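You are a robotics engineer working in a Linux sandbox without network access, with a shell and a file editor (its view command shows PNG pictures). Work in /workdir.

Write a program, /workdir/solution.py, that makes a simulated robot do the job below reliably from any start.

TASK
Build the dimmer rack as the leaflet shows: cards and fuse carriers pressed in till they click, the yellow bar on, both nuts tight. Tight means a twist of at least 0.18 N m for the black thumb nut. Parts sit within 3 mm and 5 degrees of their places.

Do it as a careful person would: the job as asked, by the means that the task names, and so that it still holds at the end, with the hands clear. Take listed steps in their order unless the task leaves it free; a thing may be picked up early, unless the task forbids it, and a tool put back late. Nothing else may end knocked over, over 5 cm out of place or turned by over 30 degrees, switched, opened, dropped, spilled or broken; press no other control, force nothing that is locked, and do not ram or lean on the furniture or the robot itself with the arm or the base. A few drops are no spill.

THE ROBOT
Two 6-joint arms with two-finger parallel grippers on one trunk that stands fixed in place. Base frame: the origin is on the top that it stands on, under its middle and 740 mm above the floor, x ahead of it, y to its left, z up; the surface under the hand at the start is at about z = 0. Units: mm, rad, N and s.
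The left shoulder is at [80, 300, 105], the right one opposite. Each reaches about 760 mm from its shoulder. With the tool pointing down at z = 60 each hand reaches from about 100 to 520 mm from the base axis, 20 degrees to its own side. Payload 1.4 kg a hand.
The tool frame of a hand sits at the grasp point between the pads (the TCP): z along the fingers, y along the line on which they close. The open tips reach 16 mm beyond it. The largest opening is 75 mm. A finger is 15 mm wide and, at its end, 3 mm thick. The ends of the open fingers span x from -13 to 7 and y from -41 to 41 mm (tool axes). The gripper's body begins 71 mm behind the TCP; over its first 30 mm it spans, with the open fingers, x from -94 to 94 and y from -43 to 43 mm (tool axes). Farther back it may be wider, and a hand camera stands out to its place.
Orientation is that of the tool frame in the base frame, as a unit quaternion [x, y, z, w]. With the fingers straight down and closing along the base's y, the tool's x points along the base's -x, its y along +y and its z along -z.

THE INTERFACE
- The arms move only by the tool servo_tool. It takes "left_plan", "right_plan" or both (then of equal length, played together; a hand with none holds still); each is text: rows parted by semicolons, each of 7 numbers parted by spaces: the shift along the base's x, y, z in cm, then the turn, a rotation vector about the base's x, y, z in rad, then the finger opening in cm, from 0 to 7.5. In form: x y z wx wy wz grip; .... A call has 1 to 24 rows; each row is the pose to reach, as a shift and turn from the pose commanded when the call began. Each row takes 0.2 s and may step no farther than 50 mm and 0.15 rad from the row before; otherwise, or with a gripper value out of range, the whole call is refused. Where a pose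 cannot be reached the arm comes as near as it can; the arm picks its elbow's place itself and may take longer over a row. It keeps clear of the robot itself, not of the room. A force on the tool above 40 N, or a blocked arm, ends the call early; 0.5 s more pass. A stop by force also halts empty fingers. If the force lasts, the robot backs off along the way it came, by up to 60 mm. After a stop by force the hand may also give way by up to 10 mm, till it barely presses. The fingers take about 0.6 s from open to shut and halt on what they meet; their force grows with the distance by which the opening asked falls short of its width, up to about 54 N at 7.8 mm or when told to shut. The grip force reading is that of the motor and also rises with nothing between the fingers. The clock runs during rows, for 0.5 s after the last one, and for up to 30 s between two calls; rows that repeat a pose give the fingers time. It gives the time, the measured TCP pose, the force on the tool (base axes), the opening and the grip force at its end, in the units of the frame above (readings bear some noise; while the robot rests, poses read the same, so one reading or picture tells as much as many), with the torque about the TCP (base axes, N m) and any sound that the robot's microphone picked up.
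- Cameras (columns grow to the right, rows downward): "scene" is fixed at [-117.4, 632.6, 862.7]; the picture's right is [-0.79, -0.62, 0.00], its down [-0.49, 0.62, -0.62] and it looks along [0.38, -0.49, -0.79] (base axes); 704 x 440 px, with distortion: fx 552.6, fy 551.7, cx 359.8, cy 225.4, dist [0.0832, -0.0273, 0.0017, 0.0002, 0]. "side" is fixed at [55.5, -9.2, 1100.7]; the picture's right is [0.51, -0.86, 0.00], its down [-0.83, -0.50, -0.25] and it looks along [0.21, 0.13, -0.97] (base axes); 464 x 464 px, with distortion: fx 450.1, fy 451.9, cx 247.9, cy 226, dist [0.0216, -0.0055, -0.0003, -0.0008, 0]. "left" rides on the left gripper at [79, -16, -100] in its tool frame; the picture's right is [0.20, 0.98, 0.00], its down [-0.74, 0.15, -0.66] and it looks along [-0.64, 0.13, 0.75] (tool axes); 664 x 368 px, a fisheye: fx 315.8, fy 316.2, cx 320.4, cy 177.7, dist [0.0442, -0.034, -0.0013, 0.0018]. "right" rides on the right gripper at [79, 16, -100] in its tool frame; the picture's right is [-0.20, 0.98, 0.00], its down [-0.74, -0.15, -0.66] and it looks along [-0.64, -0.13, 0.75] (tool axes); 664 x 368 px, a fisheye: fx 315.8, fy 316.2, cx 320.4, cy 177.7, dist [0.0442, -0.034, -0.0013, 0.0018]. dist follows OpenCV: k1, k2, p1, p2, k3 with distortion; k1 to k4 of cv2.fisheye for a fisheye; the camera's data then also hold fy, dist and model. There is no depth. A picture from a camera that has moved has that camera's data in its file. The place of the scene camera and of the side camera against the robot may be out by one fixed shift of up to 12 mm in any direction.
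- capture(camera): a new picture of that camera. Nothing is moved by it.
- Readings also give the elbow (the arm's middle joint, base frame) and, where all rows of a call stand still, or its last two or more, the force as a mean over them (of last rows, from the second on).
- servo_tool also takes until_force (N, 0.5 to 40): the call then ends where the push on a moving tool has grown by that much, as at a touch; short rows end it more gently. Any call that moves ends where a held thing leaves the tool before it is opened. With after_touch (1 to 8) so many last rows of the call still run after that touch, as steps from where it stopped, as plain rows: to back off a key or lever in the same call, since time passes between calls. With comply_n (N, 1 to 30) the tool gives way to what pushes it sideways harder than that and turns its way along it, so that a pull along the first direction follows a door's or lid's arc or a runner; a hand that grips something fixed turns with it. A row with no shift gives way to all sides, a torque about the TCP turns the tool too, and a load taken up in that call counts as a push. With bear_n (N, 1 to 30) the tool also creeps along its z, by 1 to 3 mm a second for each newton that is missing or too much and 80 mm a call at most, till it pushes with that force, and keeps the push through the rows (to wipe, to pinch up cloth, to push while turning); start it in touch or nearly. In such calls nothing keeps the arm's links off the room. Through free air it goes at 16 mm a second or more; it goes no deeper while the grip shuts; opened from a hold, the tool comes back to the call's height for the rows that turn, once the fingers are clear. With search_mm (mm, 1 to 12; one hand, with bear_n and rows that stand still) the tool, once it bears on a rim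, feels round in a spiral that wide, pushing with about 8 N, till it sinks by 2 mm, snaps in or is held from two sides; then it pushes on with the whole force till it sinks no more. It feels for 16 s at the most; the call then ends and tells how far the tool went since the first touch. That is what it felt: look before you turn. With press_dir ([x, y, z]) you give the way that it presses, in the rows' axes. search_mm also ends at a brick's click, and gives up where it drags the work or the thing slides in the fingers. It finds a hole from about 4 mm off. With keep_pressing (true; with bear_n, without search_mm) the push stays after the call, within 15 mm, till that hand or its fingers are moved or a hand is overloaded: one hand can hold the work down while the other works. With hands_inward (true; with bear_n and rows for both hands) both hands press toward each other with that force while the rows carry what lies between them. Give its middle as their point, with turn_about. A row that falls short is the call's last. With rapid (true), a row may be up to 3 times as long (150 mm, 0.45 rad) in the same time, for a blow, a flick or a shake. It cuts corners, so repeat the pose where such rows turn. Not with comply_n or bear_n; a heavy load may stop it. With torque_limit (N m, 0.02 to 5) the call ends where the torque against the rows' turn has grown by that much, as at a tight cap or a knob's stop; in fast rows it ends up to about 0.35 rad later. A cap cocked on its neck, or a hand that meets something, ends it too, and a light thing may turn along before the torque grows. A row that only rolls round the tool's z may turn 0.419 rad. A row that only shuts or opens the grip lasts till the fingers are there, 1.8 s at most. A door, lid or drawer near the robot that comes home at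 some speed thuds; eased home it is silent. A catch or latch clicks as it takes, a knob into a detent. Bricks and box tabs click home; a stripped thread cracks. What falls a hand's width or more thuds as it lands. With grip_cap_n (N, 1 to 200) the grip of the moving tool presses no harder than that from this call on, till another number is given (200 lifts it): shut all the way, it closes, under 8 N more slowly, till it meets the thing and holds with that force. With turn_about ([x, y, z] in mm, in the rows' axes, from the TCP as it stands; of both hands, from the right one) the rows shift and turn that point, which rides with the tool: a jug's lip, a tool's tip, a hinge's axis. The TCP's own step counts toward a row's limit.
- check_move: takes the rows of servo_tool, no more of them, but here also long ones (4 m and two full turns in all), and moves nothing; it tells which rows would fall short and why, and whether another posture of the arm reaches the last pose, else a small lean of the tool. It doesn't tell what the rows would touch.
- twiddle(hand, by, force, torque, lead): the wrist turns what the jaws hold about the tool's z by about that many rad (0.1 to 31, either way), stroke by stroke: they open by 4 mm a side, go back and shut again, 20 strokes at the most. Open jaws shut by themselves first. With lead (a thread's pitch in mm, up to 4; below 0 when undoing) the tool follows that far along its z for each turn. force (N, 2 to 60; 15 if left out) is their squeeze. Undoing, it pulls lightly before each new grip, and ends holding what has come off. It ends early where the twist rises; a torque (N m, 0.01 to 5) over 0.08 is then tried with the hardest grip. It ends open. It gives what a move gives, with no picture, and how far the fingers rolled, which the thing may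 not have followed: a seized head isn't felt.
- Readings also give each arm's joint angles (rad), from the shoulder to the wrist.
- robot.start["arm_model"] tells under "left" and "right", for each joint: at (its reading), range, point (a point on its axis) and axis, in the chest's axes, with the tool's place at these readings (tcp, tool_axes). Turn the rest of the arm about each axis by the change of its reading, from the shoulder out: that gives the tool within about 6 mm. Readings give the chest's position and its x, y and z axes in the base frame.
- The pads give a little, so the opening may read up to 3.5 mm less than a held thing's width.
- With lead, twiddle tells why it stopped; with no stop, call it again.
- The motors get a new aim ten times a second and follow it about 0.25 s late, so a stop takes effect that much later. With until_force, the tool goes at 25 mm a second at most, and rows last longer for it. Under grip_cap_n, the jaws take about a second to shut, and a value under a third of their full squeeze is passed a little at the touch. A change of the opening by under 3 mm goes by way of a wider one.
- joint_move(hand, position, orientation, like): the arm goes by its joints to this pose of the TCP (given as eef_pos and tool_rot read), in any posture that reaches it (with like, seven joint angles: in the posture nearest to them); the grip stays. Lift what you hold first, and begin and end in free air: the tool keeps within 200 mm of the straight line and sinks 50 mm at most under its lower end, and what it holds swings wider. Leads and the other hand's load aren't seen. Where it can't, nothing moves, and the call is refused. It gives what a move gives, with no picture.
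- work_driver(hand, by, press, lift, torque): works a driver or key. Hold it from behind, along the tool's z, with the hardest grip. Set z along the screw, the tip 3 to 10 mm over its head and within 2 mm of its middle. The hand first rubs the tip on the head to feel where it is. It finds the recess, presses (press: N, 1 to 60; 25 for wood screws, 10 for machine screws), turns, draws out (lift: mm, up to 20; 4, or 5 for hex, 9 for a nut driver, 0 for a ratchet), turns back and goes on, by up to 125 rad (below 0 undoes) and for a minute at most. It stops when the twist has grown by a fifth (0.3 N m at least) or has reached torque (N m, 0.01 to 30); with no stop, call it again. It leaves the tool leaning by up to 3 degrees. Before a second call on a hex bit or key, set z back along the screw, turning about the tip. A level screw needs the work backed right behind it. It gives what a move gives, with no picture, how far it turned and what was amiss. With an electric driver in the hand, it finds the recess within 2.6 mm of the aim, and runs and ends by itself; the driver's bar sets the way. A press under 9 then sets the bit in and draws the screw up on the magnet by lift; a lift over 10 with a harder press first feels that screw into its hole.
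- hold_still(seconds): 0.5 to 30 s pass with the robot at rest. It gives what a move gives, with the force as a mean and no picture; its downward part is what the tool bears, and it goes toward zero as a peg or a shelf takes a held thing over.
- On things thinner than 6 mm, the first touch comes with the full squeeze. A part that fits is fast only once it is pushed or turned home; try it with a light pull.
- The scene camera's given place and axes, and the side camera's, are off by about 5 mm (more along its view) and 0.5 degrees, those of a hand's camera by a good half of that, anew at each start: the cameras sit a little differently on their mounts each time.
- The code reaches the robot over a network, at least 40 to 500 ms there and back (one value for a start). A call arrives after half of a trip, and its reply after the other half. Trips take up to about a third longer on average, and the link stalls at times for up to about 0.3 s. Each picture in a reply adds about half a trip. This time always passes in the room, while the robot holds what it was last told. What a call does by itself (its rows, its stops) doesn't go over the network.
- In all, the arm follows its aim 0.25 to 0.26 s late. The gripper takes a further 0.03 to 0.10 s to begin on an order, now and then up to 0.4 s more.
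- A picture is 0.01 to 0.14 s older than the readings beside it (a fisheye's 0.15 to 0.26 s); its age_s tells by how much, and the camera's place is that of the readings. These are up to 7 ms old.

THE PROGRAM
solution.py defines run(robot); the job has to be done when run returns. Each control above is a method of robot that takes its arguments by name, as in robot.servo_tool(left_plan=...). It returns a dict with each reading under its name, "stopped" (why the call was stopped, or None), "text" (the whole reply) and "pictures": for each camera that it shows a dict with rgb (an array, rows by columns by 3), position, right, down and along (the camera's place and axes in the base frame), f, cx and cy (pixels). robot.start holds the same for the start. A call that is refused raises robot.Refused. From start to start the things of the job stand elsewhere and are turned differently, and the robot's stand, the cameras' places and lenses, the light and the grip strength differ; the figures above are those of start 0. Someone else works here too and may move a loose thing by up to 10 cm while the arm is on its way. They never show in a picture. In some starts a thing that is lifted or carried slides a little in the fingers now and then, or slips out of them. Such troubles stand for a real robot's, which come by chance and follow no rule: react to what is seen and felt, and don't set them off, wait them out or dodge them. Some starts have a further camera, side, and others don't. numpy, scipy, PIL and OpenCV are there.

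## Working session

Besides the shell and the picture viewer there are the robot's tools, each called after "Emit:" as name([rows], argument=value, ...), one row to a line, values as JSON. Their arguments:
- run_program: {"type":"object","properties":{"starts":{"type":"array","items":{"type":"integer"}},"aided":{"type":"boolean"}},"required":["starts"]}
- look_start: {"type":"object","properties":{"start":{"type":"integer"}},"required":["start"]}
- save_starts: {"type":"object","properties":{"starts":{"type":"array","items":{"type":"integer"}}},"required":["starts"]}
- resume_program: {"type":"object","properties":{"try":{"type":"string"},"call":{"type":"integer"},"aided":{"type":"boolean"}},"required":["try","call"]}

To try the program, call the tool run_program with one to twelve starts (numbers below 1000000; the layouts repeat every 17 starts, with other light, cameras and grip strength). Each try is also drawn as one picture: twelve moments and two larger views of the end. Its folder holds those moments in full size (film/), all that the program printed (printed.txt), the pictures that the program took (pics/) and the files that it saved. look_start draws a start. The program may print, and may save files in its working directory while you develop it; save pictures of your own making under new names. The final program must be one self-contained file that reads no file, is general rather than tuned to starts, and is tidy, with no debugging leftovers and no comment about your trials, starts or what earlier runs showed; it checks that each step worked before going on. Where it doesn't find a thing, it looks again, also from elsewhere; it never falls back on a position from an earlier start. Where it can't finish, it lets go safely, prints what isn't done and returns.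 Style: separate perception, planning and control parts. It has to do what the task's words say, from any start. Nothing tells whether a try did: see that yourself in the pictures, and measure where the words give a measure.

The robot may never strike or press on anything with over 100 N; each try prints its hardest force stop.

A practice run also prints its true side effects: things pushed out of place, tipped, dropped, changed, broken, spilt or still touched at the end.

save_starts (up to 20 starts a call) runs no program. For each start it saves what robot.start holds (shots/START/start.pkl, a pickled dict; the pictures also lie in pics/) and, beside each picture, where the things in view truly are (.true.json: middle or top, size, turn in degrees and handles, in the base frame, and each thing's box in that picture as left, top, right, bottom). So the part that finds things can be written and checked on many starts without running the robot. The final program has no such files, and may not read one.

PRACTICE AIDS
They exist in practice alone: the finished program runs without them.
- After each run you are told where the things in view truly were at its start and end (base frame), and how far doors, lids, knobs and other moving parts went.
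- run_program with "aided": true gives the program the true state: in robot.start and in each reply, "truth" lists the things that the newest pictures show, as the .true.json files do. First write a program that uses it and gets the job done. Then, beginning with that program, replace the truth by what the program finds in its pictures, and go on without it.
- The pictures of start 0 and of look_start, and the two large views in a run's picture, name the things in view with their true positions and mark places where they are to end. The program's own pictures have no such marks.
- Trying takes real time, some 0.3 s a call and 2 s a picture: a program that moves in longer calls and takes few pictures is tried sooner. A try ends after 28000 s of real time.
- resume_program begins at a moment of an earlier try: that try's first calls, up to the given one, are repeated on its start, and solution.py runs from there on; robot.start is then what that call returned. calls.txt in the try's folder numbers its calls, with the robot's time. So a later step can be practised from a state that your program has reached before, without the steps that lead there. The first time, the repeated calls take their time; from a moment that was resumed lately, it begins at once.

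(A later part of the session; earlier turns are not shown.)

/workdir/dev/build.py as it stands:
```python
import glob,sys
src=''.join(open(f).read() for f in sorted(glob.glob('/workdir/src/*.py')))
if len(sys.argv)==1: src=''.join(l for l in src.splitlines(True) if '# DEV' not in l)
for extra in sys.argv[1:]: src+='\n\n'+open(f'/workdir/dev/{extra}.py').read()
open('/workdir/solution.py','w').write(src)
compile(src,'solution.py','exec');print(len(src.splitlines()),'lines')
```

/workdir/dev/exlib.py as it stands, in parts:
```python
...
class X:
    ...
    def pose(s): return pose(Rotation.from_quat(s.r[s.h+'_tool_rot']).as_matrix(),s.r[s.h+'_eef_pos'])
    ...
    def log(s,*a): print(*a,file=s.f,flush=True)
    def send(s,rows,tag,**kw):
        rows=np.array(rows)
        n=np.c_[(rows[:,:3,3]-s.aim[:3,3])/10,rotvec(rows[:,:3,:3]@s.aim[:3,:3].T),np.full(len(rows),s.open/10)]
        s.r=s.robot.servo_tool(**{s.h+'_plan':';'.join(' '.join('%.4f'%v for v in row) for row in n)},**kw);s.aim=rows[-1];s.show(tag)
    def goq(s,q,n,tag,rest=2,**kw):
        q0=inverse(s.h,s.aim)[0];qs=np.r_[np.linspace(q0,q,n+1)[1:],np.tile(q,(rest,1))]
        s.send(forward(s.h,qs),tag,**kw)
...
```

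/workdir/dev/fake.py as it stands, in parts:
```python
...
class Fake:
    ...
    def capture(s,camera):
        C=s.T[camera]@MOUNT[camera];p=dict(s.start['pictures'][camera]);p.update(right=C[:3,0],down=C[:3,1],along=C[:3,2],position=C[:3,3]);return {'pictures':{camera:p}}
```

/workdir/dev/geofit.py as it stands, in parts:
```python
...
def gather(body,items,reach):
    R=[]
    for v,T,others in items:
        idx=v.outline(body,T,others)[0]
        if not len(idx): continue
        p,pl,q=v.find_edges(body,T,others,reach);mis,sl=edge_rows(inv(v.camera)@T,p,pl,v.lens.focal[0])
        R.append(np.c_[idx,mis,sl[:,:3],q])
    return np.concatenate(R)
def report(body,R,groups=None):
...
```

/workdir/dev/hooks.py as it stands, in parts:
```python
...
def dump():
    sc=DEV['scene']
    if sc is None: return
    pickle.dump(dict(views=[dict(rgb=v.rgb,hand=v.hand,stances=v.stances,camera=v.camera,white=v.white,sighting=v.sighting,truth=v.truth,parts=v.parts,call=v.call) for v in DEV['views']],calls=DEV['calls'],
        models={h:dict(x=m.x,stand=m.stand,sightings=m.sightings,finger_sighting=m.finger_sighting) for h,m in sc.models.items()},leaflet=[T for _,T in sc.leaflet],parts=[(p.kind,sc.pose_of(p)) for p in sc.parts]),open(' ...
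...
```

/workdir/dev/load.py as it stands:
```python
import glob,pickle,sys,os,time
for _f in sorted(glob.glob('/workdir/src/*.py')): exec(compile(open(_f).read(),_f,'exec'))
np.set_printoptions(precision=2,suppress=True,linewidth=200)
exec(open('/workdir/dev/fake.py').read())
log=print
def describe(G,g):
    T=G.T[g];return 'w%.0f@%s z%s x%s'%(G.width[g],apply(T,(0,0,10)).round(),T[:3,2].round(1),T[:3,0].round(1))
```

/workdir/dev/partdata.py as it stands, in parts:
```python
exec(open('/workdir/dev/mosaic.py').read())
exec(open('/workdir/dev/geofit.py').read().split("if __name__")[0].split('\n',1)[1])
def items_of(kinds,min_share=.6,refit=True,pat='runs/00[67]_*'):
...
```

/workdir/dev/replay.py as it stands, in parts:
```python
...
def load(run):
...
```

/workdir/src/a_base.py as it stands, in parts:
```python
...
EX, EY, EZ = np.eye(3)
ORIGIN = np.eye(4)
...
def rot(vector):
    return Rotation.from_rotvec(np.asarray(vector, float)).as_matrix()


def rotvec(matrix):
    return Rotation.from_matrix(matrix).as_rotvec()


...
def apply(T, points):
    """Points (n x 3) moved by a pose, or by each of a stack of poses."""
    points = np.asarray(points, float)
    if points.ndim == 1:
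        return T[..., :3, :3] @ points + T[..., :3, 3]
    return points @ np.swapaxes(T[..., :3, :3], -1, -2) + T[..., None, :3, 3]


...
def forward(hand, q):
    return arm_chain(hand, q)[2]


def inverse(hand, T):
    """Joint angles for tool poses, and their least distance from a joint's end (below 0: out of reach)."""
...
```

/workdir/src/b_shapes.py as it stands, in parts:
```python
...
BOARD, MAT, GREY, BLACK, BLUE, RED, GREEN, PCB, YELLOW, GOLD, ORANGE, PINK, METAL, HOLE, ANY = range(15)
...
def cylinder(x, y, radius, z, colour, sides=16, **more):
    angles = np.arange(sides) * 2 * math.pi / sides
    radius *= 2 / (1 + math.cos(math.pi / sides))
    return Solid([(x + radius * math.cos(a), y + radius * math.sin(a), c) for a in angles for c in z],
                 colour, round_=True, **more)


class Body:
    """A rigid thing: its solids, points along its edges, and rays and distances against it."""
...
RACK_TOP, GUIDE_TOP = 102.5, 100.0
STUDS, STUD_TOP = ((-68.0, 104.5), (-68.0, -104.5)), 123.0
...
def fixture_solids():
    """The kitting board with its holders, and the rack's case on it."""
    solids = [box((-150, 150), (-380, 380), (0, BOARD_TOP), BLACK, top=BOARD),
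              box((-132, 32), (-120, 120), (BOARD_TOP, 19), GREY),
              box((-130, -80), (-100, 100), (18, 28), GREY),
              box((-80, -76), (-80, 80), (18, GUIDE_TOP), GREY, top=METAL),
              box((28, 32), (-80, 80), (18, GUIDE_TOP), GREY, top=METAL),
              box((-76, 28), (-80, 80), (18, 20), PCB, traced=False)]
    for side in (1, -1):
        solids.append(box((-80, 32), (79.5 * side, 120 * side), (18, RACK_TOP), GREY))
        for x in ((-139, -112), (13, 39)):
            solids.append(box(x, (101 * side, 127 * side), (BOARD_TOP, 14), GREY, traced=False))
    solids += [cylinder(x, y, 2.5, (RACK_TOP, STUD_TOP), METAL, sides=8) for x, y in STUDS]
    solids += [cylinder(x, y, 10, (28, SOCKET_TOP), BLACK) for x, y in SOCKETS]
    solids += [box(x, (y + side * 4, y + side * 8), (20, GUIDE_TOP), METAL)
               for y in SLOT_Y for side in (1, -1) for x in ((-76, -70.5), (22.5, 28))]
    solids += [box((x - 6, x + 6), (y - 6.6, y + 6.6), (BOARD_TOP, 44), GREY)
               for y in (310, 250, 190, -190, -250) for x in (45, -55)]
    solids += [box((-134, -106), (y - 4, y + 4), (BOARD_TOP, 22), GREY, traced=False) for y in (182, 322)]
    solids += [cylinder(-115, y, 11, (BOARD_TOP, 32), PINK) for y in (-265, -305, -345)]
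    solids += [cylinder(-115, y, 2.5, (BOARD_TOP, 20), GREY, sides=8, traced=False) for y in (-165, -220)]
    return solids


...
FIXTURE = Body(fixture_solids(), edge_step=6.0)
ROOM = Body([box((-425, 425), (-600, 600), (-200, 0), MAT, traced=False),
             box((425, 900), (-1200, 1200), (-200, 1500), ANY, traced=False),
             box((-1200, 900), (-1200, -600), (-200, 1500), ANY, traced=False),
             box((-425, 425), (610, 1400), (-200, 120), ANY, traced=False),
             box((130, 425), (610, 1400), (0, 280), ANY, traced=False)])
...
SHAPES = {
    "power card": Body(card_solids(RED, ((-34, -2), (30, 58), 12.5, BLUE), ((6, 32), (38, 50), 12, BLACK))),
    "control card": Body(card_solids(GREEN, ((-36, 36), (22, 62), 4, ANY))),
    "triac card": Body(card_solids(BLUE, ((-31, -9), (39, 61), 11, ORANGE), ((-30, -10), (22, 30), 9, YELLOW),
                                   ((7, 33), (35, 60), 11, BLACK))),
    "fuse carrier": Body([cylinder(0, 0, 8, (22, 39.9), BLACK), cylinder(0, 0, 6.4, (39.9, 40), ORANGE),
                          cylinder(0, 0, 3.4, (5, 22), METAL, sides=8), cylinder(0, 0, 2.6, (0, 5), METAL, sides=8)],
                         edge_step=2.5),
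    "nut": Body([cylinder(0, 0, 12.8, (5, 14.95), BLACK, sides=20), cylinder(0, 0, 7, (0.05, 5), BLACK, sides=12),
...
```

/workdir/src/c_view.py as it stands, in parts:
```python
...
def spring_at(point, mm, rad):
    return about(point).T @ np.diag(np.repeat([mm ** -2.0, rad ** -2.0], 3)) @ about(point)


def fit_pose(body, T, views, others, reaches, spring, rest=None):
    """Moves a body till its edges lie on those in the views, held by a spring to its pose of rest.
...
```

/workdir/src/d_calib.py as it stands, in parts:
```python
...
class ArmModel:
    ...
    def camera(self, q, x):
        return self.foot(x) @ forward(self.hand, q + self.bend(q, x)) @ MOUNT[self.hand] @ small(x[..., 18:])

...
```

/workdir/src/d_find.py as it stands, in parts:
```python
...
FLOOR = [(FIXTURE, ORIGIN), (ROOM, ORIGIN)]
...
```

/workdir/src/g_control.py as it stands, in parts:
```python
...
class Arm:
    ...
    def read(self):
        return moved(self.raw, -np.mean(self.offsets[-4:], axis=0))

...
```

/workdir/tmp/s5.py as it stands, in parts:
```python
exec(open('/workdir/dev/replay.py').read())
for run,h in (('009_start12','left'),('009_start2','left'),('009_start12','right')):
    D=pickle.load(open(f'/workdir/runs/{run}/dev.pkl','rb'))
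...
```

View /workdir/tmp/a.png

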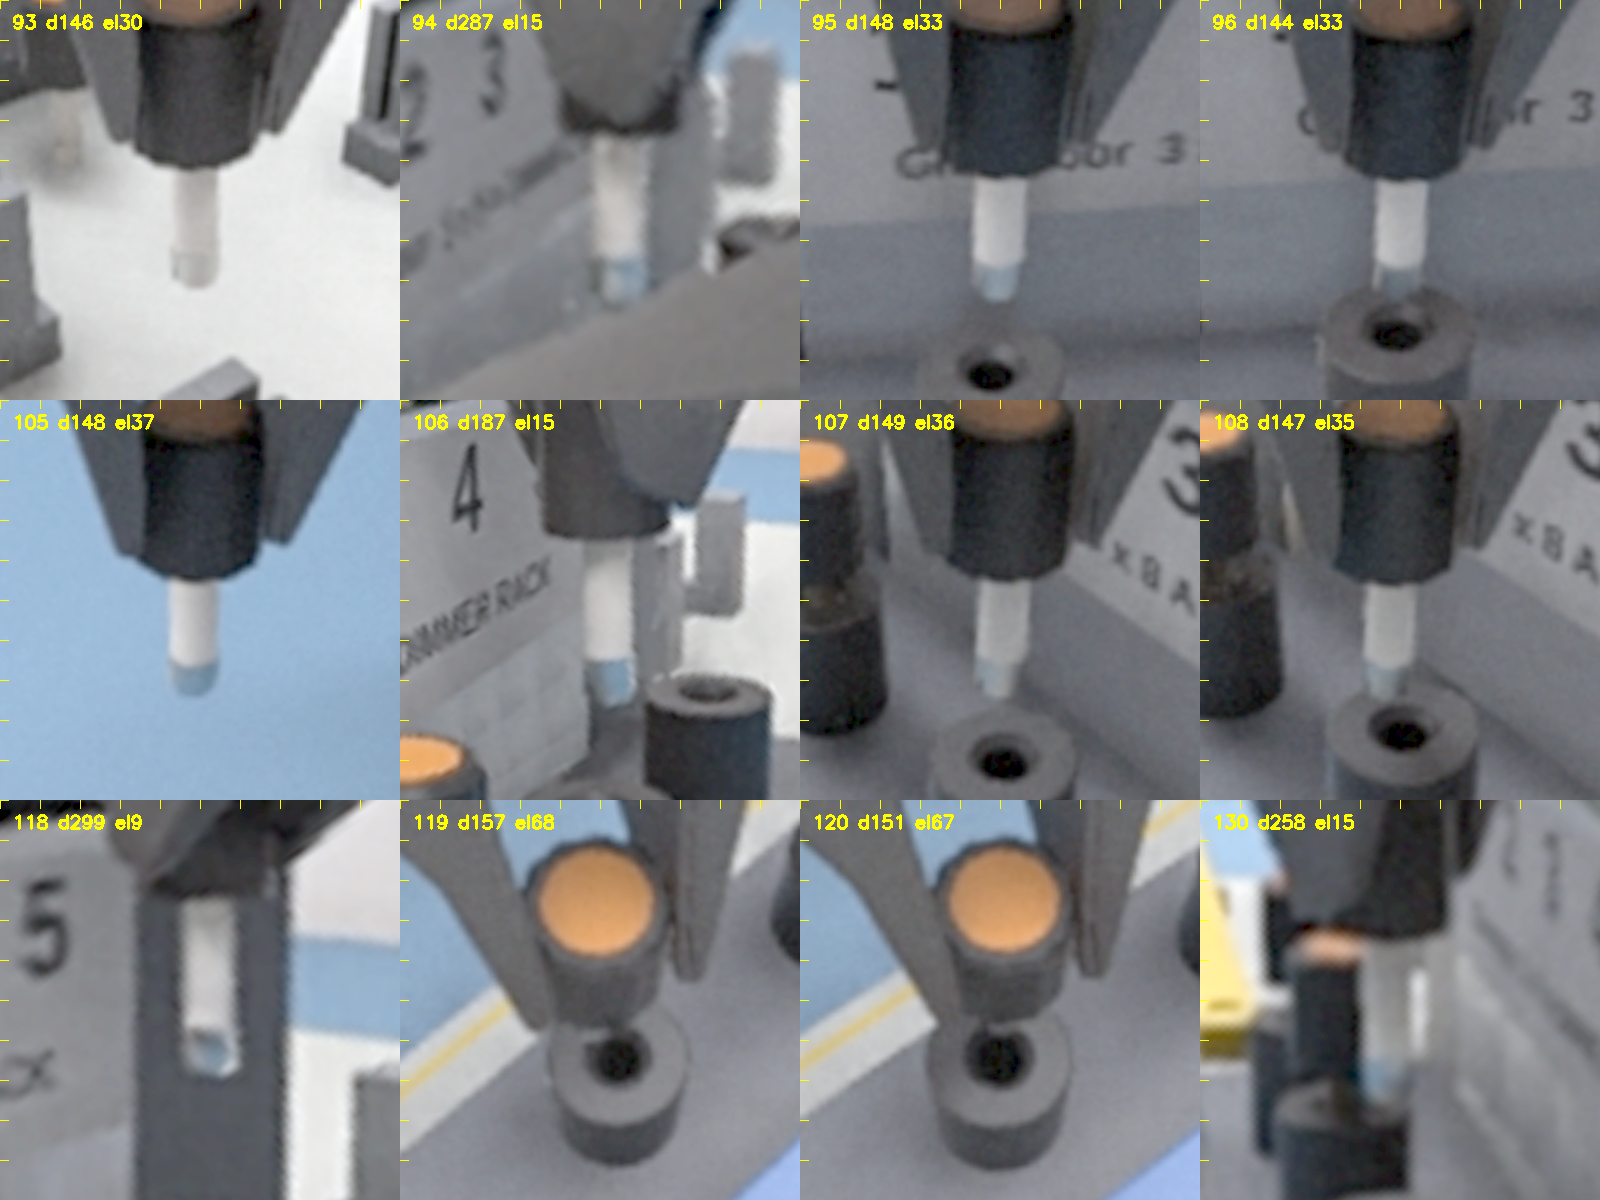

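```bash
cd /workdir; python3 - <<'EOF'
import re
p='src/b_shapes.py';s=open(p).read()
s=s.replace('''    "fuse carrier": Body([cylinder(0, 0, 8, (22, 39.9), BLACK), cylinder(0, 0, 6.4, (39.9, 40), ORANGE),
                          cylinder(0, 0, 3.4, (5, 22), METAL, sides=8), cylinder(0, 0, 2.6, (0, 5), METAL, sides=8)],
                         edge_step=2.5),''','''    "fuse carrier": Body([cylinder(0, 0, 7.8, (22, 39.9), BLACK), cylinder(0, 0, 6.8, (39.9, 40), ORANGE),
                          cylinder(0, 0, 3.15, (5.5, 22), METAL, sides=12),
                          cylinder(0, 0, 3.15, (0, 5.5), ANY, sides=12, traced=False)], edge_step=2.5),''')
s=s.replace("(RACK_TOP, STUD_TOP), METAL, sides=8)","(RACK_TOP, STUD_TOP), METAL, sides=12)")
open(p,'w').write(s)
EOF
cat > tmp/g4.py <<'EOF'
__name__='x'
exec(open('/workdir/dev/geofit.py').read())
F=[];P={k:[] for k in SHAPES}
for run in('009_start2','009_start12'):
    sc,V,D=load(run)
    for v in V[18:]:
        if not v.sighting: continue
        v.camera=v.camera0
        nxt=V[min(v.number+2,len(V)-1)]
        th=[(SHAPES[k],T) for k,T in v.parts]
        if np.linalg.norm(v.camera[:3,3]-[-90,0,80])<330: F.append((v,ORIGIN,[(ROOM,ORIGIN)]+th))
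        for j,(k,T) in enumerate(v.parts):
            if np.linalg.norm(apply(T,SHAPES[k].middle)-v.camera[:3,3])<220:
                oth=FLOOR+[t for i,t in enumerate(th) if i!=j]
                T2,share,_=fit_pose(SHAPES[k],T,[v],oth,(5,3,2),spring_at(SHAPES[k].middle,1.,.03))
                if share>.5: P[k].append((v,T2,oth))
print(len(F));report(FIXTURE,gather(FIXTURE,F,4))
for k,it in P.items():
    print(k,len(it));report(SHAPES[k],gather(SHAPES[k],it,3))
EOF
python3 tmp/g4.py
```

```text
278
0 box -150.0(-0.0) 150.0(-0.0) -380.2(-0.2) 380.3(+0.3) 1.2(+1.2) 7.8(-0.2) n 23025 inl 0.98
1 box -132.1(-0.1) 32.6(+0.6) -119.7(+0.3) 119.8(-0.2) [8.0] 19.3(+0.3) n 5822 inl 0.76
2 box -129.9(+0.1) [-80.0] -99.9(+0.1) 100.2(+0.2) [18.0] 27.8(-0.2) n 4637 inl 0.79
3 box -80.1(-0.1) -76.3(-0.3) -79.4(+0.6) 79.4(-0.6) [18.0] 99.9(-0.1) n 7152 inl 0.52
4 box 28.5(+0.5) 32.3(+0.3) [-80.0] 79.9(-0.1) [18.0] 99.7(-0.3) n 3813 inl 0.50
6 box -79.8(+0.2) 31.9(-0.1) 79.4(-0.1) 119.8(-0.2) 19.2(+1.2) 102.7(+0.2) n 7666 inl 0.73
9 box -79.6(+0.4) 31.9(-0.1) -119.7(+0.3) -79.5(+0.0) [18.0] 102.8(+0.3) n 6993 inl 0.84
12 cyl -67.9(+0.1) 104.3(-0.2) 2.7(+0.2) [102.5] 122.7(-0.3) n 1771 inl 0.55
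13 cyl -67.7(+0.3) -104.5(+0.0) 2.7(+0.2) [102.5] 122.7(-0.3) n 1775 inl 0.51
14 cyl -112.0(+0.0) 50.1(+0.1) 10.2(+0.2) [28.0] 52.0(+0.0) n 2134 inl 0.76
15 cyl -112.0(+0.0) 0.0(+0.0) 10.2(+0.2) [28.0] 52.1(+0.1) n 2273 inl 0.67
16 cyl -112.0(-0.0) -50.1(-0.1) 10.3(+0.3) [28.0] 51.9(-0.1) n 2128 inl 0.76
17 box [-76.0] -70.4(+0.1) 64.4(+0.4) 67.8(-0.2) [20.0] 100.0(-0.0) n 384 inl 0.57
18 box 22.4(-0.1) [28.0] [64.0] 67.9(-0.1) [20.0] 99.9(-0.1) n 656 inl 0.26
19 box [-76.0] -70.5(-0.0) 52.7(+0.7) 55.9(-0.1) [20.0] 100.0(-0.0) n 380 inl 0.31
20 box 22.5(-0.0) [28.0] 52.5(+0.5) [56.0] [20.0] [100.0] n 673 inl 0.23
21 box [-76.0] -70.5(+0.0) 34.5(+0.5) 37.9(-0.1) [20.0] 100.0(-0.0) n 421 inl 0.42
22 box 22.4(-0.1) [28.0] [34.0] 37.6(-0.4) [20.0] 100.0(-0.0) n 762 inl 0.19
23 box [-76.0] [-70.5] [22.0] 25.8(-0.2) [20.0] 99.8(-0.2) n 399 inl 0.24
24 box 22.4(-0.1) [28.0] 22.4(+0.4) [26.0] [20.0] [100.0] n 638 inl 0.19
25 box [-76.0] -70.4(+0.1) 4.5(+0.5) 7.7(-0.3) [20.0] 99.9(-0.1) n 522 inl 0.35
26 box 22.3(-0.2) [28.0] [4.0] [8.0] [20.0] [100.0] n 385 inl 0.16
27 box [-76.0] -70.2(+0.3) -7.8(+0.2) -4.3(-0.3) [20.0] 99.8(-0.2) n 465 inl 0.34
28 box 22.5(+0.0) [28.0] [-8.0] [-4.0] [20.0] [100.0] n 202 inl 0.29
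29 box [-76.0] -70.5(+0.0) -25.9(+0.1) -22.3(-0.3) [20.0] 99.9(-0.1) n 510 inl 0.42
30 box 22.3(-0.2) [28.0] [-26.0] -22.5(-0.5) [20.0] [100.0] n 263 inl 0.47
31 box [-76.0] -70.4(+0.1) -37.6(+0.4) -33.6(+0.4) [20.0] 99.9(-0.1) n 606 inl 0.33
32 box 22.5(-0.0) [28.0] -37.8(+0.2) -34.0(-0.0) [20.0] 99.7(-0.3) n 478 inl 0.50
33 box [-76.0] -70.4(+0.1) -55.8(+0.2) -52.4(-0.4) [20.0] 99.9(-0.1) n 477 inl 0.52
34 box 22.4(-0.1) [28.0] [-56.0] -52.4(-0.4) [20.0] 99.6(-0.4) n 838 inl 0.44
35 box [-76.0] -70.2(+0.3) -67.8(+0.2) -63.5(+0.5) [20.0] 99.9(-0.1) n 389 inl 0.41
36 box 22.4(-0.1) [28.0] -67.8(+0.2) -63.8(+0.2) [20.0] 99.7(-0.3) n 841 inl 0.55
37 box 39.5(+0.5) 50.8(-0.2) 303.5(+0.1) 317.0(+0.4) [8.0] 43.4(-0.6) n 1122 inl 0.72
38 box -60.8(+0.2) -49.4(-0.4) 303.2(-0.2) 316.9(+0.3) [8.0] 43.8(-0.2) n 1339 inl 0.67
39 box 39.4(+0.4) 50.8(-0.2) 243.4(+0.0) 256.9(+0.3) [8.0] 43.8(-0.2) n 1278 inl 0.73
40 box -60.7(+0.3) -49.4(-0.4) 243.3(-0.1) 256.9(+0.3) [8.0] 43.8(-0.2) n 1431 inl 0.71
41 box 39.3(+0.3) 51.0(-0.0) 183.4(+0.0) 196.9(+0.3) [8.0] 43.9(-0.1) n 1120 inl 0.72
42 box -60.7(+0.3) -49.3(-0.3) 183.4(+0.0) 197.1(+0.5) [8.0] 43.9(-0.1) n 1418 inl 0.86
43 box 39.3(+0.3) 50.9(-0.1) -196.8(-0.2) -183.5(-0.1) [8.0] 44.0(+0.0) n 1149 inl 0.82
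44 box -60.8(+0.2) -49.4(-0.4) -197.0(-0.4) -183.3(+0.1) [8.0] 43.8(-0.2) n 1486 inl 0.76
45 box 39.2(+0.2) 50.8(-0.2) -256.8(-0.2) -243.3(+0.1) [8.0] 44.0(+0.0) n 1857 inl 0.83
46 box -60.8(+0.2) -49.4(-0.4) -257.0(-0.4) -243.3(+0.1) [8.0] 43.9(-0.1) n 1553 inl 0.75
49 cyl -115.2(-0.2) -265.0(-0.0) 11.0(-0.0) [8.0] 32.0(-0.0) n 1146 inl 0.92
50 cyl -115.1(-0.1) -305.0(+0.0) 11.0(+0.0) [8.0] 32.1(+0.1) n 1040 inl 0.91
51 cyl -115.1(-0.1) -345.0(+0.0) 10.9(-0.1) [8.0] 32.3(+0.3) n 1012 inl 0.93
power card 47
0 box -49.7(+0.3) 49.9(-0.1) -1.0(-0.1) 1.0(+0.1) 7.8(-0.2) [78.0] n 376 inl 0.68
1 box -35.9(+0.1) 12.2(+0.2) [-1.2] [1.2] [0.0] [8.0] n 112 inl 0.86
2 box -56.0(+0.0) 56.1(+0.1) -13.0(+0.0) 13.0(-0.0) 77.9(-0.1) 80.0(+0.0) n 1733 inl 0.78
3 box -11.6(+0.1) 31.5(-0.2) -5.6(+0.0) 5.5(-0.1) [80.0] 100.0(+0.0) n 916 inl 0.78
control card 88
0 box -49.9(+0.1) 50.0(-0.0) -1.0(-0.1) 0.9(+0.0) 7.8(-0.2) [78.0] n 1028 inl 0.72
1 box [-36.0] 12.0(-0.0) -1.0(+0.2) [1.2] 0.0(+0.0) 7.8(-0.2) n 295 inl 0.87
2 box -56.0(-0.0) 56.0(-0.0) -13.0(+0.0) 13.0(+0.0) 77.9(-0.1) 80.1(+0.1) n 3484 inl 0.76
3 box -11.6(+0.1) 31.6(-0.1) -5.5(+0.1) 5.5(-0.1) [80.0] 100.0(-0.0) n 2145 inl 0.77
triac card 168
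0 box -50.0(-0.0) 50.0(+0.0) -1.0(-0.1) 0.9(+0.0) 7.7(-0.3) [78.0] n 1825 inl 0.71
1 box -35.8(+0.2) 11.8(-0.2) -0.9(+0.3) 0.8(-0.4) 0.0(+0.0) 7.5(-0.5) n 835 inl 0.78
2 box -56.0(+0.0) 56.0(+0.0) -13.0(+0.0) 13.0(-0.0) 78.0(-0.0) 80.0(+0.0) n 9334 inl 0.86
3 box -11.6(+0.1) 31.5(-0.2) -5.6(+0.0) 5.5(-0.1) [80.0] 100.0(-0.0) n 3981 inl 0.71
fuse carrier 123
0 cyl 0.0(+0.0) -0.0(-0.0) 7.8(+0.0) 22.0(+0.0) 39.6(-0.3) n 3496 inl 0.64
1 cyl 0.1(+0.1) -0.2(-0.2) 6.2(-0.6) [39.9] 40.2(+0.2) n 1709 inl 0.62
2 cyl 0.0(+0.0) 0.0(+0.0) 3.1(-0.1) 5.5(+0.0) [22.0] n 759 inl 0.69
nut 29
0 cyl -0.0(-0.0) 0.0(+0.0) 12.8(-0.0) 5.1(+0.1) 14.9(-0.0) n 1334 inl 0.78
2 cyl -0.1(-0.1) -0.1(-0.1) 3.4(+0.4) [0.0] 14.9(-0.1) n 321 inl 0.92
bar 115
0 box -6.9(+0.1) 6.9(-0.1) -118.2(-0.2) 118.2(+0.2) -0.3(-0.3) 10.2(+0.2) n 8564 inl 0.97
1 cyl -0.0(-0.0) 104.5(-0.5) 3.5(+0.0) [-0.1] 10.2(+0.2) n 727 inl 0.96
```

```bash
cd /workdir; cat > dev/ex5.py <<'EOF'
import pickle
def run(robot):
    x=X(robot,'right','none');x.open=75;rng=np.random.default_rng(1);out=[]
    x.show=lambda tag:setattr(x,'T',x.pose())
    q0=inverse('right',pose(rot(EY*math.pi)@rot(EY*-.2)@rot(EZ*.5),(330,-230,175)))[0];x.log(q0)
    x.goq(q0,12,'')
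    def path(qs,tag):
        x.send(forward('right',np.array(qs)),'');out.append((tag,np.array(qs),x.q,np.array(x.r['right_joint angles'])))
        x.log(tag,np.degrees(qs[-1]-x.q),x.r['right_joint angles'])
    s=np.radians([1,1,1,-1,1,1.])
    for amp,n in((2,1),(2,2),(2,4),(1.4,3),(3,4),(-2,2),(-2,4)):
        for k in range(5):
            q=q0+np.radians(rng.normal(0,.1,6));a=q-amp*s
            path([a,a,a]+list(np.linspace(a,q,n+1)[1:])+[q],'run %g %d'%(amp,n))
    for amp,decay,hold in((1.2,.85,1),(1.6,.85,1),(2.4,.85,1),(1.2,.85,2),(2,.9,1)):
        for k in range(4):
            q=q0+np.radians(rng.normal(0,.3,6));u=np.radians([.6,1,1,-1,1,1.])
            qs=[q+u*amp*(-decay)**i for i in range(20//hold) for _ in range(hold)]
            path(qs+[q,q],'dither %g %g %d'%(amp,decay,hold))
    pickle.dump(out,open('ex.pkl','wb'))
EOF
python3 dev/build.py exlib ex5
```

```text
2054 lines
```

Emit:
run_program(starts=[2,12], aided=true)

```text
start 2: the program ran to its end; ended at 180 s after 56 calls; force stops 0; side effects: none; picture: runs/014_start2/film.png
truly, at the start (base frame, mm): locking bar middle [255.0, 267.0, 23.0], turned -90.0 degrees; power card middle [216.0, 77.0, 31.0], turned -22.0 degrees; triac card middle [407.0, 346.0, 37.0], turned -85.0 degrees; control card middle [207.0, -129.0, 18.0], turned 16.0 degrees; triac card middle [472.0, -183.0, 20.0], turned -164.0 degrees; triac card middle [516.0, 230.0, 19.0], turned 129.0 degrees; fuse carrier middle [285.0, -377.0, 20.0], turned 73.0 degrees; fuse carrier middle [290.0, -426.0, 20.0], turned 15.0 degrees; fuse carrier middle [341.0, -385.0, 20.0], turned -118.0 degrees; black thumb nut middle [454.0, 105.0, 16.0], turned -25.0 degrees; black thumb nut middle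 [287.0, -139.0, 16.0], turned 27.0 degrees; dimmer rack case middle [325.0, 15.0, 66.0], turned -90.0 degrees; rack kitting board middle [375.0, 15.0, 22.0], turned -90.0 degrees; leaflet middle [668.0, 88.0, 133.0], turned -86.0 degrees; scrap tray middle [245.0, 695.0, 13.0], turned -92.0 degrees
truly, at the end (base frame, mm): locking bar middle [255.0, 267.0, 23.0], turned -90.0 degrees; power card middle [216.0, 77.0, 31.0], turned -22.0 degrees; triac card middle [407.0, 346.0, 37.0], turned -85.0 degrees; control card middle [207.0, -129.0, 18.0], turned 16.0 degrees; triac card middle [472.0, -183.0, 20.0], turned -164.0 degrees; triac card middle [516.0, 230.0, 19.0], turned 129.0 degrees; fuse carrier middle [285.0, -377.0, 20.0], turned 73.0 degrees; fuse carrier middle [290.0, -426.0, 20.0], turned 15.0 degrees; fuse carrier middle [341.0, -385.0, 20.0], turned -118.0 degrees; black thumb nut middle [454.0, 105.0, 16.0], turned -25.0 degrees; black thumb nut middle [287.0, -139.0, 16.0], turned 27.0 degrees; dimmer rack case middle [325.0, 15.0, 66.0], turned -90.0 degrees; rack kitting board middle [375.0, 15.0, 22.0], turned -90.0 degrees; leaflet middle [668.0, 88.0, 133.0], turned -86.0 degrees; scrap tray middle [245.0, 695.0, 13.0], turned -92.0 degrees

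start 12: the program ran to its end; ended at 189 s after 56 calls; force stops 0; side effects: none; picture: runs/014_start12/film.png
truly, at the start (base frame, mm): locking bar middle [255.0, 267.0, 23.0], turned -90.0 degrees; power card middle [370.0, 264.0, 60.0], turned -90.0 degrees; triac card middle [478.0, 283.0, 20.0], turned 116.0 degrees; control card middle [472.0, -180.0, 16.0], turned -160.0 degrees; triac card middle [125.0, -65.0, 12.0], turned -179.0 degrees; triac card middle [333.0, 410.0, 17.0], turned -76.0 degrees; fuse carrier middle [248.0, -413.0, 20.0], turned 162.0 degrees; fuse carrier middle [330.0, -216.0, 28.0], turned -139.0 degrees; fuse carrier middle [365.0, -133.0, 28.0], turned 110.0 degrees; black thumb nut middle [159.0, -250.0, 8.0], turned -143.0 degrees; black thumb nut middle [401.0, -342.0, 16.0], turned 81.0 degrees; dimmer rack case middle [325.0, 15.0, 66.0], turned -90.0 degrees; rack kitting board middle [375.0, 15.0, 22.0], turned -90.0 degrees; leaflet middle [667.0, 21.0, 133.0], turned -88.0 degrees; scrap tray middle [245.0, 695.0, 13.0], turned -92.0 degrees
truly, at the end (base frame, mm): locking bar middle [255.0, 267.0, 23.0], turned -90.0 degrees; power card middle [370.0, 264.0, 60.0], turned -90.0 degrees; triac card middle [478.0, 283.0, 20.0], turned 116.0 degrees; control card middle [472.0, -180.0, 16.0], turned -160.0 degrees; triac card middle [125.0, -65.0, 12.0], turned -179.0 degrees; triac card middle [333.0, 410.0, 17.0], turned -76.0 degrees; fuse carrier middle [248.0, -413.0, 20.0], turned 162.0 degrees; fuse carrier middle [330.0, -216.0, 28.0], turned -139.0 degrees; fuse carrier middle [365.0, -133.0, 28.0], turned 110.0 degrees; black thumb nut middle [159.0, -250.0, 8.0], turned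 -143.0 degrees; black thumb nut middle [401.0, -342.0, 16.0], turned 81.0 degrees; dimmer rack case middle [325.0, 15.0, 66.0], turned -90.0 degrees; rack kitting board middle [375.0, 15.0, 22.0], turned -90.0 degrees; leaflet middle [667.0, 21.0, 133.0], turned -88.0 degrees; scrap tray middle [245.0, 695.0, 13.0], turned -92.0 degrees
```

```bash
cd /workdir; paste <(cut -c1-62 runs/014_start2/dev.txt) <(sed 's/^[^[]*//' runs/014_start12/dev.txt| cut -c1-100)
```

```text
[ 0.18 -0.01  0.05  1.33 -0.03  0.67]	[ 0.18 -0.01  0.05  1.33 -0.03  0.67]
run 2 1 [ 0.12  0.37 -0.05 -0.17  0.35  0.18] [0.175, -0.016, 	[ 0.22  0.66 -0.27 -0.24  0.34  0.27] [0.175, -0.021, 0.0, 1.63, 1.332, 1.611, 0.668]
run 2 1 [-0.15  0.11  0.41 -0.28  0.41  0.02] [0.178, -0.012, 	[ 0.42  0.11 -0.03 -0.06 -0.03  0.31] [0.168, -0.012, 0.0, 1.627, 1.33, 1.606, 0.667]
run 2 1 [-0.11  0.41  0.09 -0.31  0.2  -0.14] [0.178, -0.017, 	[-0.01 -0.11  0.31 -0.25  0.43  0.09] [0.175, -0.009, 0.0, 1.62, 1.335, 1.613, 0.67]
run 2 1 [-0.11  0.53 -0.34 -0.04  0.34 -0.15] [0.176, -0.021, 	[ 0.07  0.03  0.38 -0.19  0.43  0.3 ] [0.173, -0.012, 0.0, 1.62, 1.33, 1.611, 0.67]
run 2 1 [-0.11  0.59 -0.13 -0.23  0.44 -0.  ] [0.173, -0.024, 	[-0.19  0.22  0.47 -0.66  0.61 -0.06] [0.175, -0.017, 0.0, 1.616, 1.34, 1.616, 0.674]
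run 2 2 [-0.09  0.26  0.08 -0.13  0.4  -0.07] [0.182, -0.016, 	[-0.02  0.11  0.43 -0.44  0.33 -0.01] [0.18, -0.016, 0.0, 1.618, 1.34, 1.609, 0.674]
run 2 2 [-0.13  0.23  0.11 -0.21  0.22 -0.09] [0.176, -0.017, 	[-0.21  0.23  0.01 -0.21  0.44 -0.04] [0.18, -0.017, 0.0, 1.625, 1.333, 1.616, 0.674]
run 2 2 [ 0.24  0.12  0.17 -0.1   0.28  0.25] [0.171, -0.012, 	[-0.11  0.35  0.16 -0.61  0.38 -0.32] [0.178, -0.017, 0.0, 1.621, 1.342, 1.613, 0.677]
run 2 2 [-0.13  0.35  0.3  -0.46  0.39 -0.19] [0.18, -0.016, 0	[ 0.2   0.17  0.37 -0.59  0.33  0.25] [0.173, -0.012, 0.0, 1.62, 1.339, 1.609, 0.667]
run 2 2 [ 0.27  0.22  0.01 -0.34  0.11  0.44] [0.173, -0.017, 	[ 0.18  0.25  0.05 -0.29  0.42  0.38] [0.175, -0.017, 0.0, 1.627, 1.335, 1.614, 0.665]
run 2 4 [ 0.32  0.43  0.06 -0.23  0.47  0.45] [0.171, -0.017, 	[ 0.13 -0.06  0.59 -0.6   0.34  0.49] [0.173, -0.009, 0.0, 1.614, 1.337, 1.611, 0.665]
run 2 4 [ 0.25  0.62 -0.43  0.03  0.38  0.46] [0.173, -0.019, 	[ 0.21  0.32 -0.05 -0.12  0.26  0.19] [0.173, -0.014, 0.0, 1.623, 1.333, 1.609, 0.668]
run 2 4 [ 0.14  0.31  0.04 -0.2   0.37  0.02] [0.173, -0.014, 	[ 0.06  0.27  0.35 -0.62  0.45 -0.05] [0.173, -0.014, 0.0, 1.62, 1.342, 1.614, 0.672]
run 2 4 [ 0.02  0.47  0.32 -0.35  0.48 -0.14] [0.175, -0.019, 	[ 0.05  0.29 -0.07  0.06  0.52 -0.08] [0.175, -0.016, 0.0, 1.627, 1.33, 1.616, 0.672]
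run 2 4 [ 0.14  0.26 -0.06 -0.08  0.45 -0.09] [0.175, -0.014, 	[-0.02  0.17  0.33 -0.34  0.63 -0.24] [0.18, -0.01, 0.0, 1.616, 1.337, 1.616, 0.677]
run 1.4 3 [-0.08  0.1   0.31 -0.37  0.34  0.01] [0.18, -0.012,	[ 0.24 -0.    0.79 -0.57  0.5   0.1 ] [0.175, -0.009, 0.0, 1.611, 1.34, 1.613, 0.667]
run 1.4 3 [ 0.02  0.4   0.05 -0.12  0.48 -0.05] [0.176, -0.017	[ 0.19 -0.12  0.52 -0.38  0.32 -0.01] [0.173, -0.009, 0.0, 1.614, 1.337, 1.613, 0.674]
run 1.4 3 [ 0.07  0.34  0.22 -0.32  0.49  0.  ] [0.175, -0.014	[ 0.    0.04  0.46 -0.35  0.45  0.04] [0.176, -0.009, 0.0, 1.618, 1.337, 1.614, 0.668]
run 1.4 3 [ 0.08  0.32 -0.08 -0.25  0.5  -0.06] [0.176, -0.016	[ 0.19 -0.16  0.63 -0.68  0.37  0.15] [0.176, -0.009, 0.0, 1.614, 1.34, 1.611, 0.672]
run 1.4 3 [ 0.04  0.37  0.06 -0.2   0.23  0.05] [0.176, -0.016	[-0.23  0.11  0.49 -0.53  0.6  -0.3 ] [0.18, -0.01, 0.0, 1.614, 1.34, 1.618, 0.679]
run 3 4 [ 0.32  0.44  0.04 -0.15  0.21  0.2 ] [0.171, -0.021, 	[ 0.16  0.15  0.55 -0.52  0.31  0.05] [0.176, -0.016, 0.0, 1.611, 1.34, 1.606, 0.668]
run 3 4 [ 0.18  0.4   0.03 -0.13  0.32  0.05] [0.171, -0.016, 	[ 0.03  0.08  0.4  -0.13  0.51 -0.19] [0.173, -0.01, 0.0, 1.616, 1.332, 1.614, 0.675]
run 3 4 [-0.1   0.5   0.11 -0.21  0.43 -0.33] [0.176, -0.017, 	[ 0.05  0.08  0.35 -0.4   0.36 -0.17] [0.176, -0.012, 0.0, 1.62, 1.335, 1.614, 0.674]
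run 3 4 [ 0.28  0.55 -0.2   0.01  0.2   0.43] [0.171, -0.021, 	[ 0.48  0.47  0.31 -0.54  0.13  0.4 ] [0.168, -0.021, 0.0, 1.618, 1.34, 1.607, 0.665]
run 3 4 [-0.02  0.79 -0.46  0.11  0.2  -0.03] [0.178, -0.024, 	[ 0.15  0.4  -0.26  0.01  0.55  0.05] [0.175, -0.017, 0.0, 1.628, 1.332, 1.614, 0.67]
run -2 2 [-0.33 -0.26  0.    0.03 -0.23 -0.26] [0.183, -0.007,	[-0.22 -0.32 -0.34  0.27 -0.43 -0.39] [0.182, -0.005, 0.0, 1.628, 1.325, 1.6, 0.684]
run -2 2 [-0.17 -0.23 -0.69  0.54 -0.27 -0.1 ] [0.178, -0.007,	[-0.27 -0.54  0.37 -0.16 -0.08 -0.4 ] [0.178, -0.002, 0.0, 1.616, 1.332, 1.602, 0.679]
run -2 2 [-0.35 -0.6  -0.01  0.32 -0.38 -0.17] [0.182, 0.002, 	[-0.26 -0.24 -0.32  0.12 -0.05 -0.42] [0.18, -0.005, 0.0, 1.632, 1.328, 1.602, 0.682]
run -2 2 [-0.05 -0.63  0.18  0.01 -0.35 -0.11] [0.176, -0.002,	[-0.26 -0.13 -0.31  0.15 -0.12 -0.29] [0.178, -0.009, 0.0, 1.63, 1.328, 1.602, 0.677]
run -2 2 [-0.21 -0.2  -0.49  0.33 -0.04 -0.39] [0.176, -0.005,	[-0.34 -0.32 -0.72  0.66 -0.27 -0.54] [0.18, -0.002, 0.0, 1.635, 1.316, 1.6, 0.686]
run -2 4 [-0.2  -0.19 -0.53  0.44 -0.4  -0.15] [0.182, -0.007,	[-0.32 -0.25 -0.35  0.47 -0.19 -0.14] [0.183, -0.005, 0.0, 1.627, 1.328, 1.602, 0.675]
run -2 4 [-0.36 -0.19 -0.03 -0.09 -0.08 -0.37] [0.182, -0.007,	[-0.23 -0.22 -0.28 -0.01 -0.22 -0.04] [0.18, -0.007, 0.0, 1.628, 1.33, 1.602, 0.675]
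run -2 4 [-0.19 -0.33  0.   -0.04 -0.47 -0.3 ] [0.18, -0.01, 0	[-0.15 -0.13 -0.14  0.07 -0.3  -0.02] [0.182, -0.014, 0.0, 1.628, 1.325, 1.599, 0.674]
run -2 4 [-0.45 -0.05 -0.1   0.14 -0.19 -0.32] [0.185, -0.01, 	[-0.03 -0.12 -0.49  0.35 -0.23 -0.16] [0.178, -0.01, 0.0, 1.637, 1.326, 1.604, 0.675]
run -2 4 [-0.29 -0.08 -0.4   0.27  0.04 -0.23] [0.18, -0.009, 	[-0.38 -0.29 -0.12 -0.01 -0.04 -0.32] [0.18, -0.007, 0.0, 1.627, 1.333, 1.606, 0.675]
dither 1.2 0.85 1 [-0.21 -0.05  0.03 -0.11  0.22 -0.3 ] [0.183	[-0.02 -0.13  0.22 -0.21  0.17 -0.  ] [0.18, -0.01, 0.0, 1.62, 1.33, 1.609, 0.667]
dither 1.2 0.85 1 [-0.24 -0.24  0.14 -0.01  0.22 -0.42] [0.178	[ 0.09 -0.17  0.42 -0.14 -0.01  0.  ] [0.173, -0.009, 0.0, 1.616, 1.332, 1.607, 0.677]
dither 1.2 0.85 1 [-0.21 -0.29  0.15 -0.21  0.15 -0.11] [0.178	[ 0.05 -0.24  0.17 -0.07 -0.04 -0.01] [0.173, -0.007, 0.0, 1.618, 1.328, 1.611, 0.675]
dither 1.2 0.85 1 [-0.02 -0.34  0.43 -0.32  0.17 -0.24] [0.171	[-0.17 -0.06  0.03 -0.05  0.11 -0.14] [0.173, -0.014, 0.0, 1.628, 1.332, 1.609, 0.665]
dither 1.6 0.85 1 [ 0.01  0.06 -0.31  0.25  0.18 -0.17] [0.176	[-0.12 -0.29  0.13 -0.1   0.21 -0.28] [0.182, -0.003, 0.0, 1.616, 1.335, 1.614, 0.672]
dither 1.6 0.85 1 [-0.   -0.17  0.43 -0.5   0.1  -0.12] [0.176	[ 0.05 -0.12  0.1  -0.12 -0.13  0.02] [0.176, -0.009, 0.0, 1.623, 1.325, 1.595, 0.67]
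dither 1.6 0.85 1 [ 0.16 -0.06 -0.07  0.11  0.08  0.04] [0.166	[-0.1  -0.2   0.46 -0.43  0.16  0.05] [0.169, -0.003, 0.0, 1.616, 1.339, 1.611, 0.672]
dither 1.6 0.85 1 [-0.11 -0.13  0.34 -0.11  0.1  -0.1 ] [0.18,	[ 0.13 -0.02  0.16 -0.14  0.01  0.13] [0.176, -0.014, 0.0, 1.627, 1.33, 1.613, 0.67]
dither 2.4 0.85 1 [ 0.04 -0.41  0.26 -0.23  0.06  0.03] [0.178	[ 0.   -0.1   0.26 -0.23 -0.06  0.1 ] [0.178, -0.01, 0.0, 1.616, 1.337, 1.614, 0.665]
dither 2.4 0.85 1 [-0.01 -0.03  0.23 -0.16  0.16 -0.06] [0.176	[-0.14 -0.   -0.   -0.06  0.14 -0.19] [0.178, -0.017, 0.0, 1.625, 1.332, 1.602, 0.672]
dither 2.4 0.85 1 [ 0.03  0.01 -0.15  0.24  0.   -0.07] [0.173	[-0.16 -0.06 -0.02 -0.03  0.19 -0.14] [0.175, -0.009, 0.0, 1.613, 1.346, 1.613, 0.67]
dither 2.4 0.85 1 [ 0.05  0.03 -0.07  0.02  0.13  0.03] [0.18,	[-0.04 -0.06  0.25 -0.2   0.16 -0.2 ] [0.18, -0.01, 0.0, 1.611, 1.337, 1.602, 0.672]
dither 1.2 0.85 2 [-0.24 -0.33  0.37  0.07  0.2  -0.1 ] [0.18,	[-0.23 -0.11  0.28  0.03  0.27 -0.31] [0.178, -0.005, 0.0, 1.614, 1.333, 1.609, 0.674]
dither 1.2 0.85 2 [-0.1   0.13 -0.43  0.18  0.36 -0.24] [0.169	[-0.13 -0.22  0.4  -0.22  0.13 -0.03] [0.171, -0.009, 0.0, 1.614, 1.339, 1.607, 0.677]
dither 1.2 0.85 2 [ 0.03 -0.22  0.23 -0.11  0.05  0.  ] [0.176	[-0.1  -0.39  0.6  -0.39  0.01  0.09] [0.178, -0.003, 0.0, 1.611, 1.34, 1.597, 0.67]
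dither 1.2 0.85 2 [-0.21 -0.13 -0.06 -0.01  0.24 -0.2 ] [0.176	[ 0.01 -0.19  0.09 -0.11 -0.06 -0.  ] [0.173, -0.007, 0.0, 1.62, 1.328, 1.606, 0.672]
dither 2 0.9 1 [-0.19  0.07 -0.13 -0.04  0.29 -0.26] [0.187, -	[ 0.03 -0.13  0.13 -0.03  0.14  0.06] [0.183, -0.009, 0.0, 1.623, 1.337, 1.611, 0.681]
dither 2 0.9 1 [-0.23 -0.16  0.06 -0.06  0.3  -0.2 ] [0.176, -	[-0.02 -0.22  0.38 -0.17  0.2  -0.01] [0.175, -0.01, 0.0, 1.616, 1.333, 1.616, 0.674]
dither 2 0.9 1 [-0.04  0.07  0.11 -0.22  0.02  0.05] [0.168, -	[-0.08  0.07 -0.04  0.03  0.09 -0.12] [0.168, -0.003, 0.0, 1.625, 1.328, 1.611, 0.67]
dither 2 0.9 1 [-0.09  0.18 -0.34  0.33  0.11 -0.18] [0.176, -	[-0.15 -0.04  0.05 -0.04  0.26 -0.1 ] [0.176, -0.014, 0.0, 1.618, 1.332, 1.613, 0.681]
```

```bash
cd /workdir; cat > tmp/f3.py <<'EOF'
exec(open('/workdir/dev/load.py').read())
for run in('014_start2','014_start12'):
    D=pickle.load(open(f'runs/{run}/ex.pkl','rb'));G={}
    for tag,qs,q,ja in D:
        C=forward('right',qs[-1]);T=forward('right',q)
        G.setdefault(tag.split()[0]+('-' if '-' in tag else ''),[]).append(np.r_[T[:3,3]-C[:3,3],np.degrees(rotvec(T[:3,:3]@C[:3,:3].T)),np.degrees(ja[[0,1,3,4,5,6]]-q-[0,0,math.pi/2,0,math.pi/2,0])])
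    for k,v in G.items(): print(run,k,'mean',np.mean(v,0),'\n                 sd',np.std(v,0))
EOF
python3 tmp/f3.py
cat > dev/ex5.py <<'EOF'
import pickle
def run(robot):
    x=X(robot,'right','none');x.open=75;rng=np.random.default_rng(1);out=[]
    x.show=lambda tag:setattr(x,'T',x.pose())
    q0=inverse('right',pose(rot(EY*math.pi)@rot(EY*-.2)@rot(EZ*.5),(330,-230,175)))[0];x.log(q0)
    x.goq(q0,12,'')
    def path(qs,tag,**kw):
        x.send(forward('right',np.array(qs)),'',**kw);p=robot.capture(camera='right')['pictures']['right'];out.append((tag,np.array(qs),x.T,p))
    s=np.radians([1,1,1,-1,1,1.]);a=q0-2*s
    for k in range(10): path([a,a,a]+list(np.linspace(a,q0,3)[1:])+[q0]*2,'run')
    for k in range(8): path([q0]*3,'still')
    for k in range(8): path([a,a,a]+list(np.linspace(a,q0,3)[1:])+[q0]*8,'rest')
    pickle.dump(out,open('ex.pkl','wb'))
EOF
python3 dev/build.py exlib ex5
```

```text
014_start2 run mean [-0.92 -1.51  1.65 -0.31 -0.27 -0.08 -0.    0.02 -0.03  0.01  4.68  0.01] 
                 sd [0.58 0.85 0.65 0.1  0.13 0.13 0.05 0.05 0.07 0.04 0.3  0.06]
014_start2 run- mean [ 0.07  2.15 -2.04  0.22  0.33  0.07  0.01 -0.    0.01 -0.02  3.47  0.02] 
                 sd [0.63 0.6  1.03 0.14 0.12 0.11 0.05 0.06 0.07 0.06 0.46 0.04]
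014_start2 dither mean [ 0.18  0.04 -0.24 -0.14  0.06 -0.08 -0.01  0.03 -0.03  0.02  4.43  0.  ] 
                 sd [0.59 0.5  0.68 0.08 0.14 0.1  0.05 0.08 0.08 0.06 0.59 0.06]
014_start12 run mean [-0.47 -1.74  1.82 -0.38 -0.15 -0.11  0.02  0.01  0.01 -0.02  4.77 -0.01] 
                 sd [0.87 0.68 0.81 0.12 0.13 0.15 0.04 0.05 0.06 0.06 0.37 0.05]
014_start12 run- mean [-0.12  1.93 -2.24  0.18  0.36  0.02  0.01 -0.01  0.   -0.02  3.56  0.01] 
                 sd [0.59 0.55 0.96 0.12 0.11 0.14 0.06 0.06 0.08 0.05 0.24 0.09]
014_start12 dither mean [ 0.28  0.07  0.25 -0.09  0.05 -0.02 -0.01  0.01 -0.    0.01  4.31  0.  ] 
                 sd [0.43 0.37 0.54 0.09 0.11 0.09 0.05 0.05 0.05 0.06 0.63 0.06]
2047 lines
```

Emit:
run_program(starts=[2], aided=true)

```text
start 2: the program ran to its end; ended at 71 s after 53 calls; force stops 0; side effects: none; picture: runs/015_start2/film.png
truly, at the start (base frame, mm): locking bar middle [255.0, 267.0, 23.0], turned -90.0 degrees; power card middle [216.0, 77.0, 31.0], turned -22.0 degrees; triac card middle [407.0, 346.0, 37.0], turned -85.0 degrees; control card middle [207.0, -129.0, 18.0], turned 16.0 degrees; triac card middle [472.0, -183.0, 20.0], turned -164.0 degrees; triac card middle [516.0, 230.0, 19.0], turned 129.0 degrees; fuse carrier middle [285.0, -377.0, 20.0], turned 73.0 degrees; fuse carrier middle [290.0, -426.0, 20.0], turned 15.0 degrees; fuse carrier middle [341.0, -385.0, 20.0], turned -118.0 degrees; black thumb nut middle [454.0, 105.0, 16.0], turned -25.0 degrees; black thumb nut middle [287.0, -139.0, 16.0], turned 27.0 degrees; dimmer rack case middle [325.0, 15.0, 66.0], turned -90.0 degrees; rack kitting board middle [375.0, 15.0, 22.0], turned -90.0 degrees; leaflet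 middle [668.0, 88.0, 133.0], turned -86.0 degrees; scrap tray middle [245.0, 695.0, 13.0], turned -92.0 degrees
truly, at the end (base frame, mm): locking bar middle [255.0, 267.0, 23.0], turned -90.0 degrees; power card middle [216.0, 77.0, 31.0], turned -22.0 degrees; triac card middle [407.0, 346.0, 37.0], turned -85.0 degrees; control card middle [207.0, -129.0, 18.0], turned 16.0 degrees; triac card middle [472.0, -183.0, 20.0], turned -164.0 degrees; triac card middle [516.0, 230.0, 19.0], turned 129.0 degrees; fuse carrier middle [285.0, -377.0, 20.0], turned 73.0 degrees; fuse carrier middle [290.0, -426.0, 20.0], turned 15.0 degrees; fuse carrier middle [341.0, -385.0, 20.0], turned -118.0 degrees; black thumb nut middle [454.0, 105.0, 16.0], turned -25.0 degrees; black thumb nut middle [287.0, -139.0, 16.0], turned 27.0 degrees; dimmer rack case middle [325.0, 15.0, 66.0], turned -90.0 degrees; rack kitting board middle [375.0, 15.0, 22.0], turned -90.0 degrees; leaflet middle [668.0, 88.0, 133.0], turned -86.0 degrees; scrap tray middle [245.0, 695.0, 13.0], turned -92.0 degrees
```

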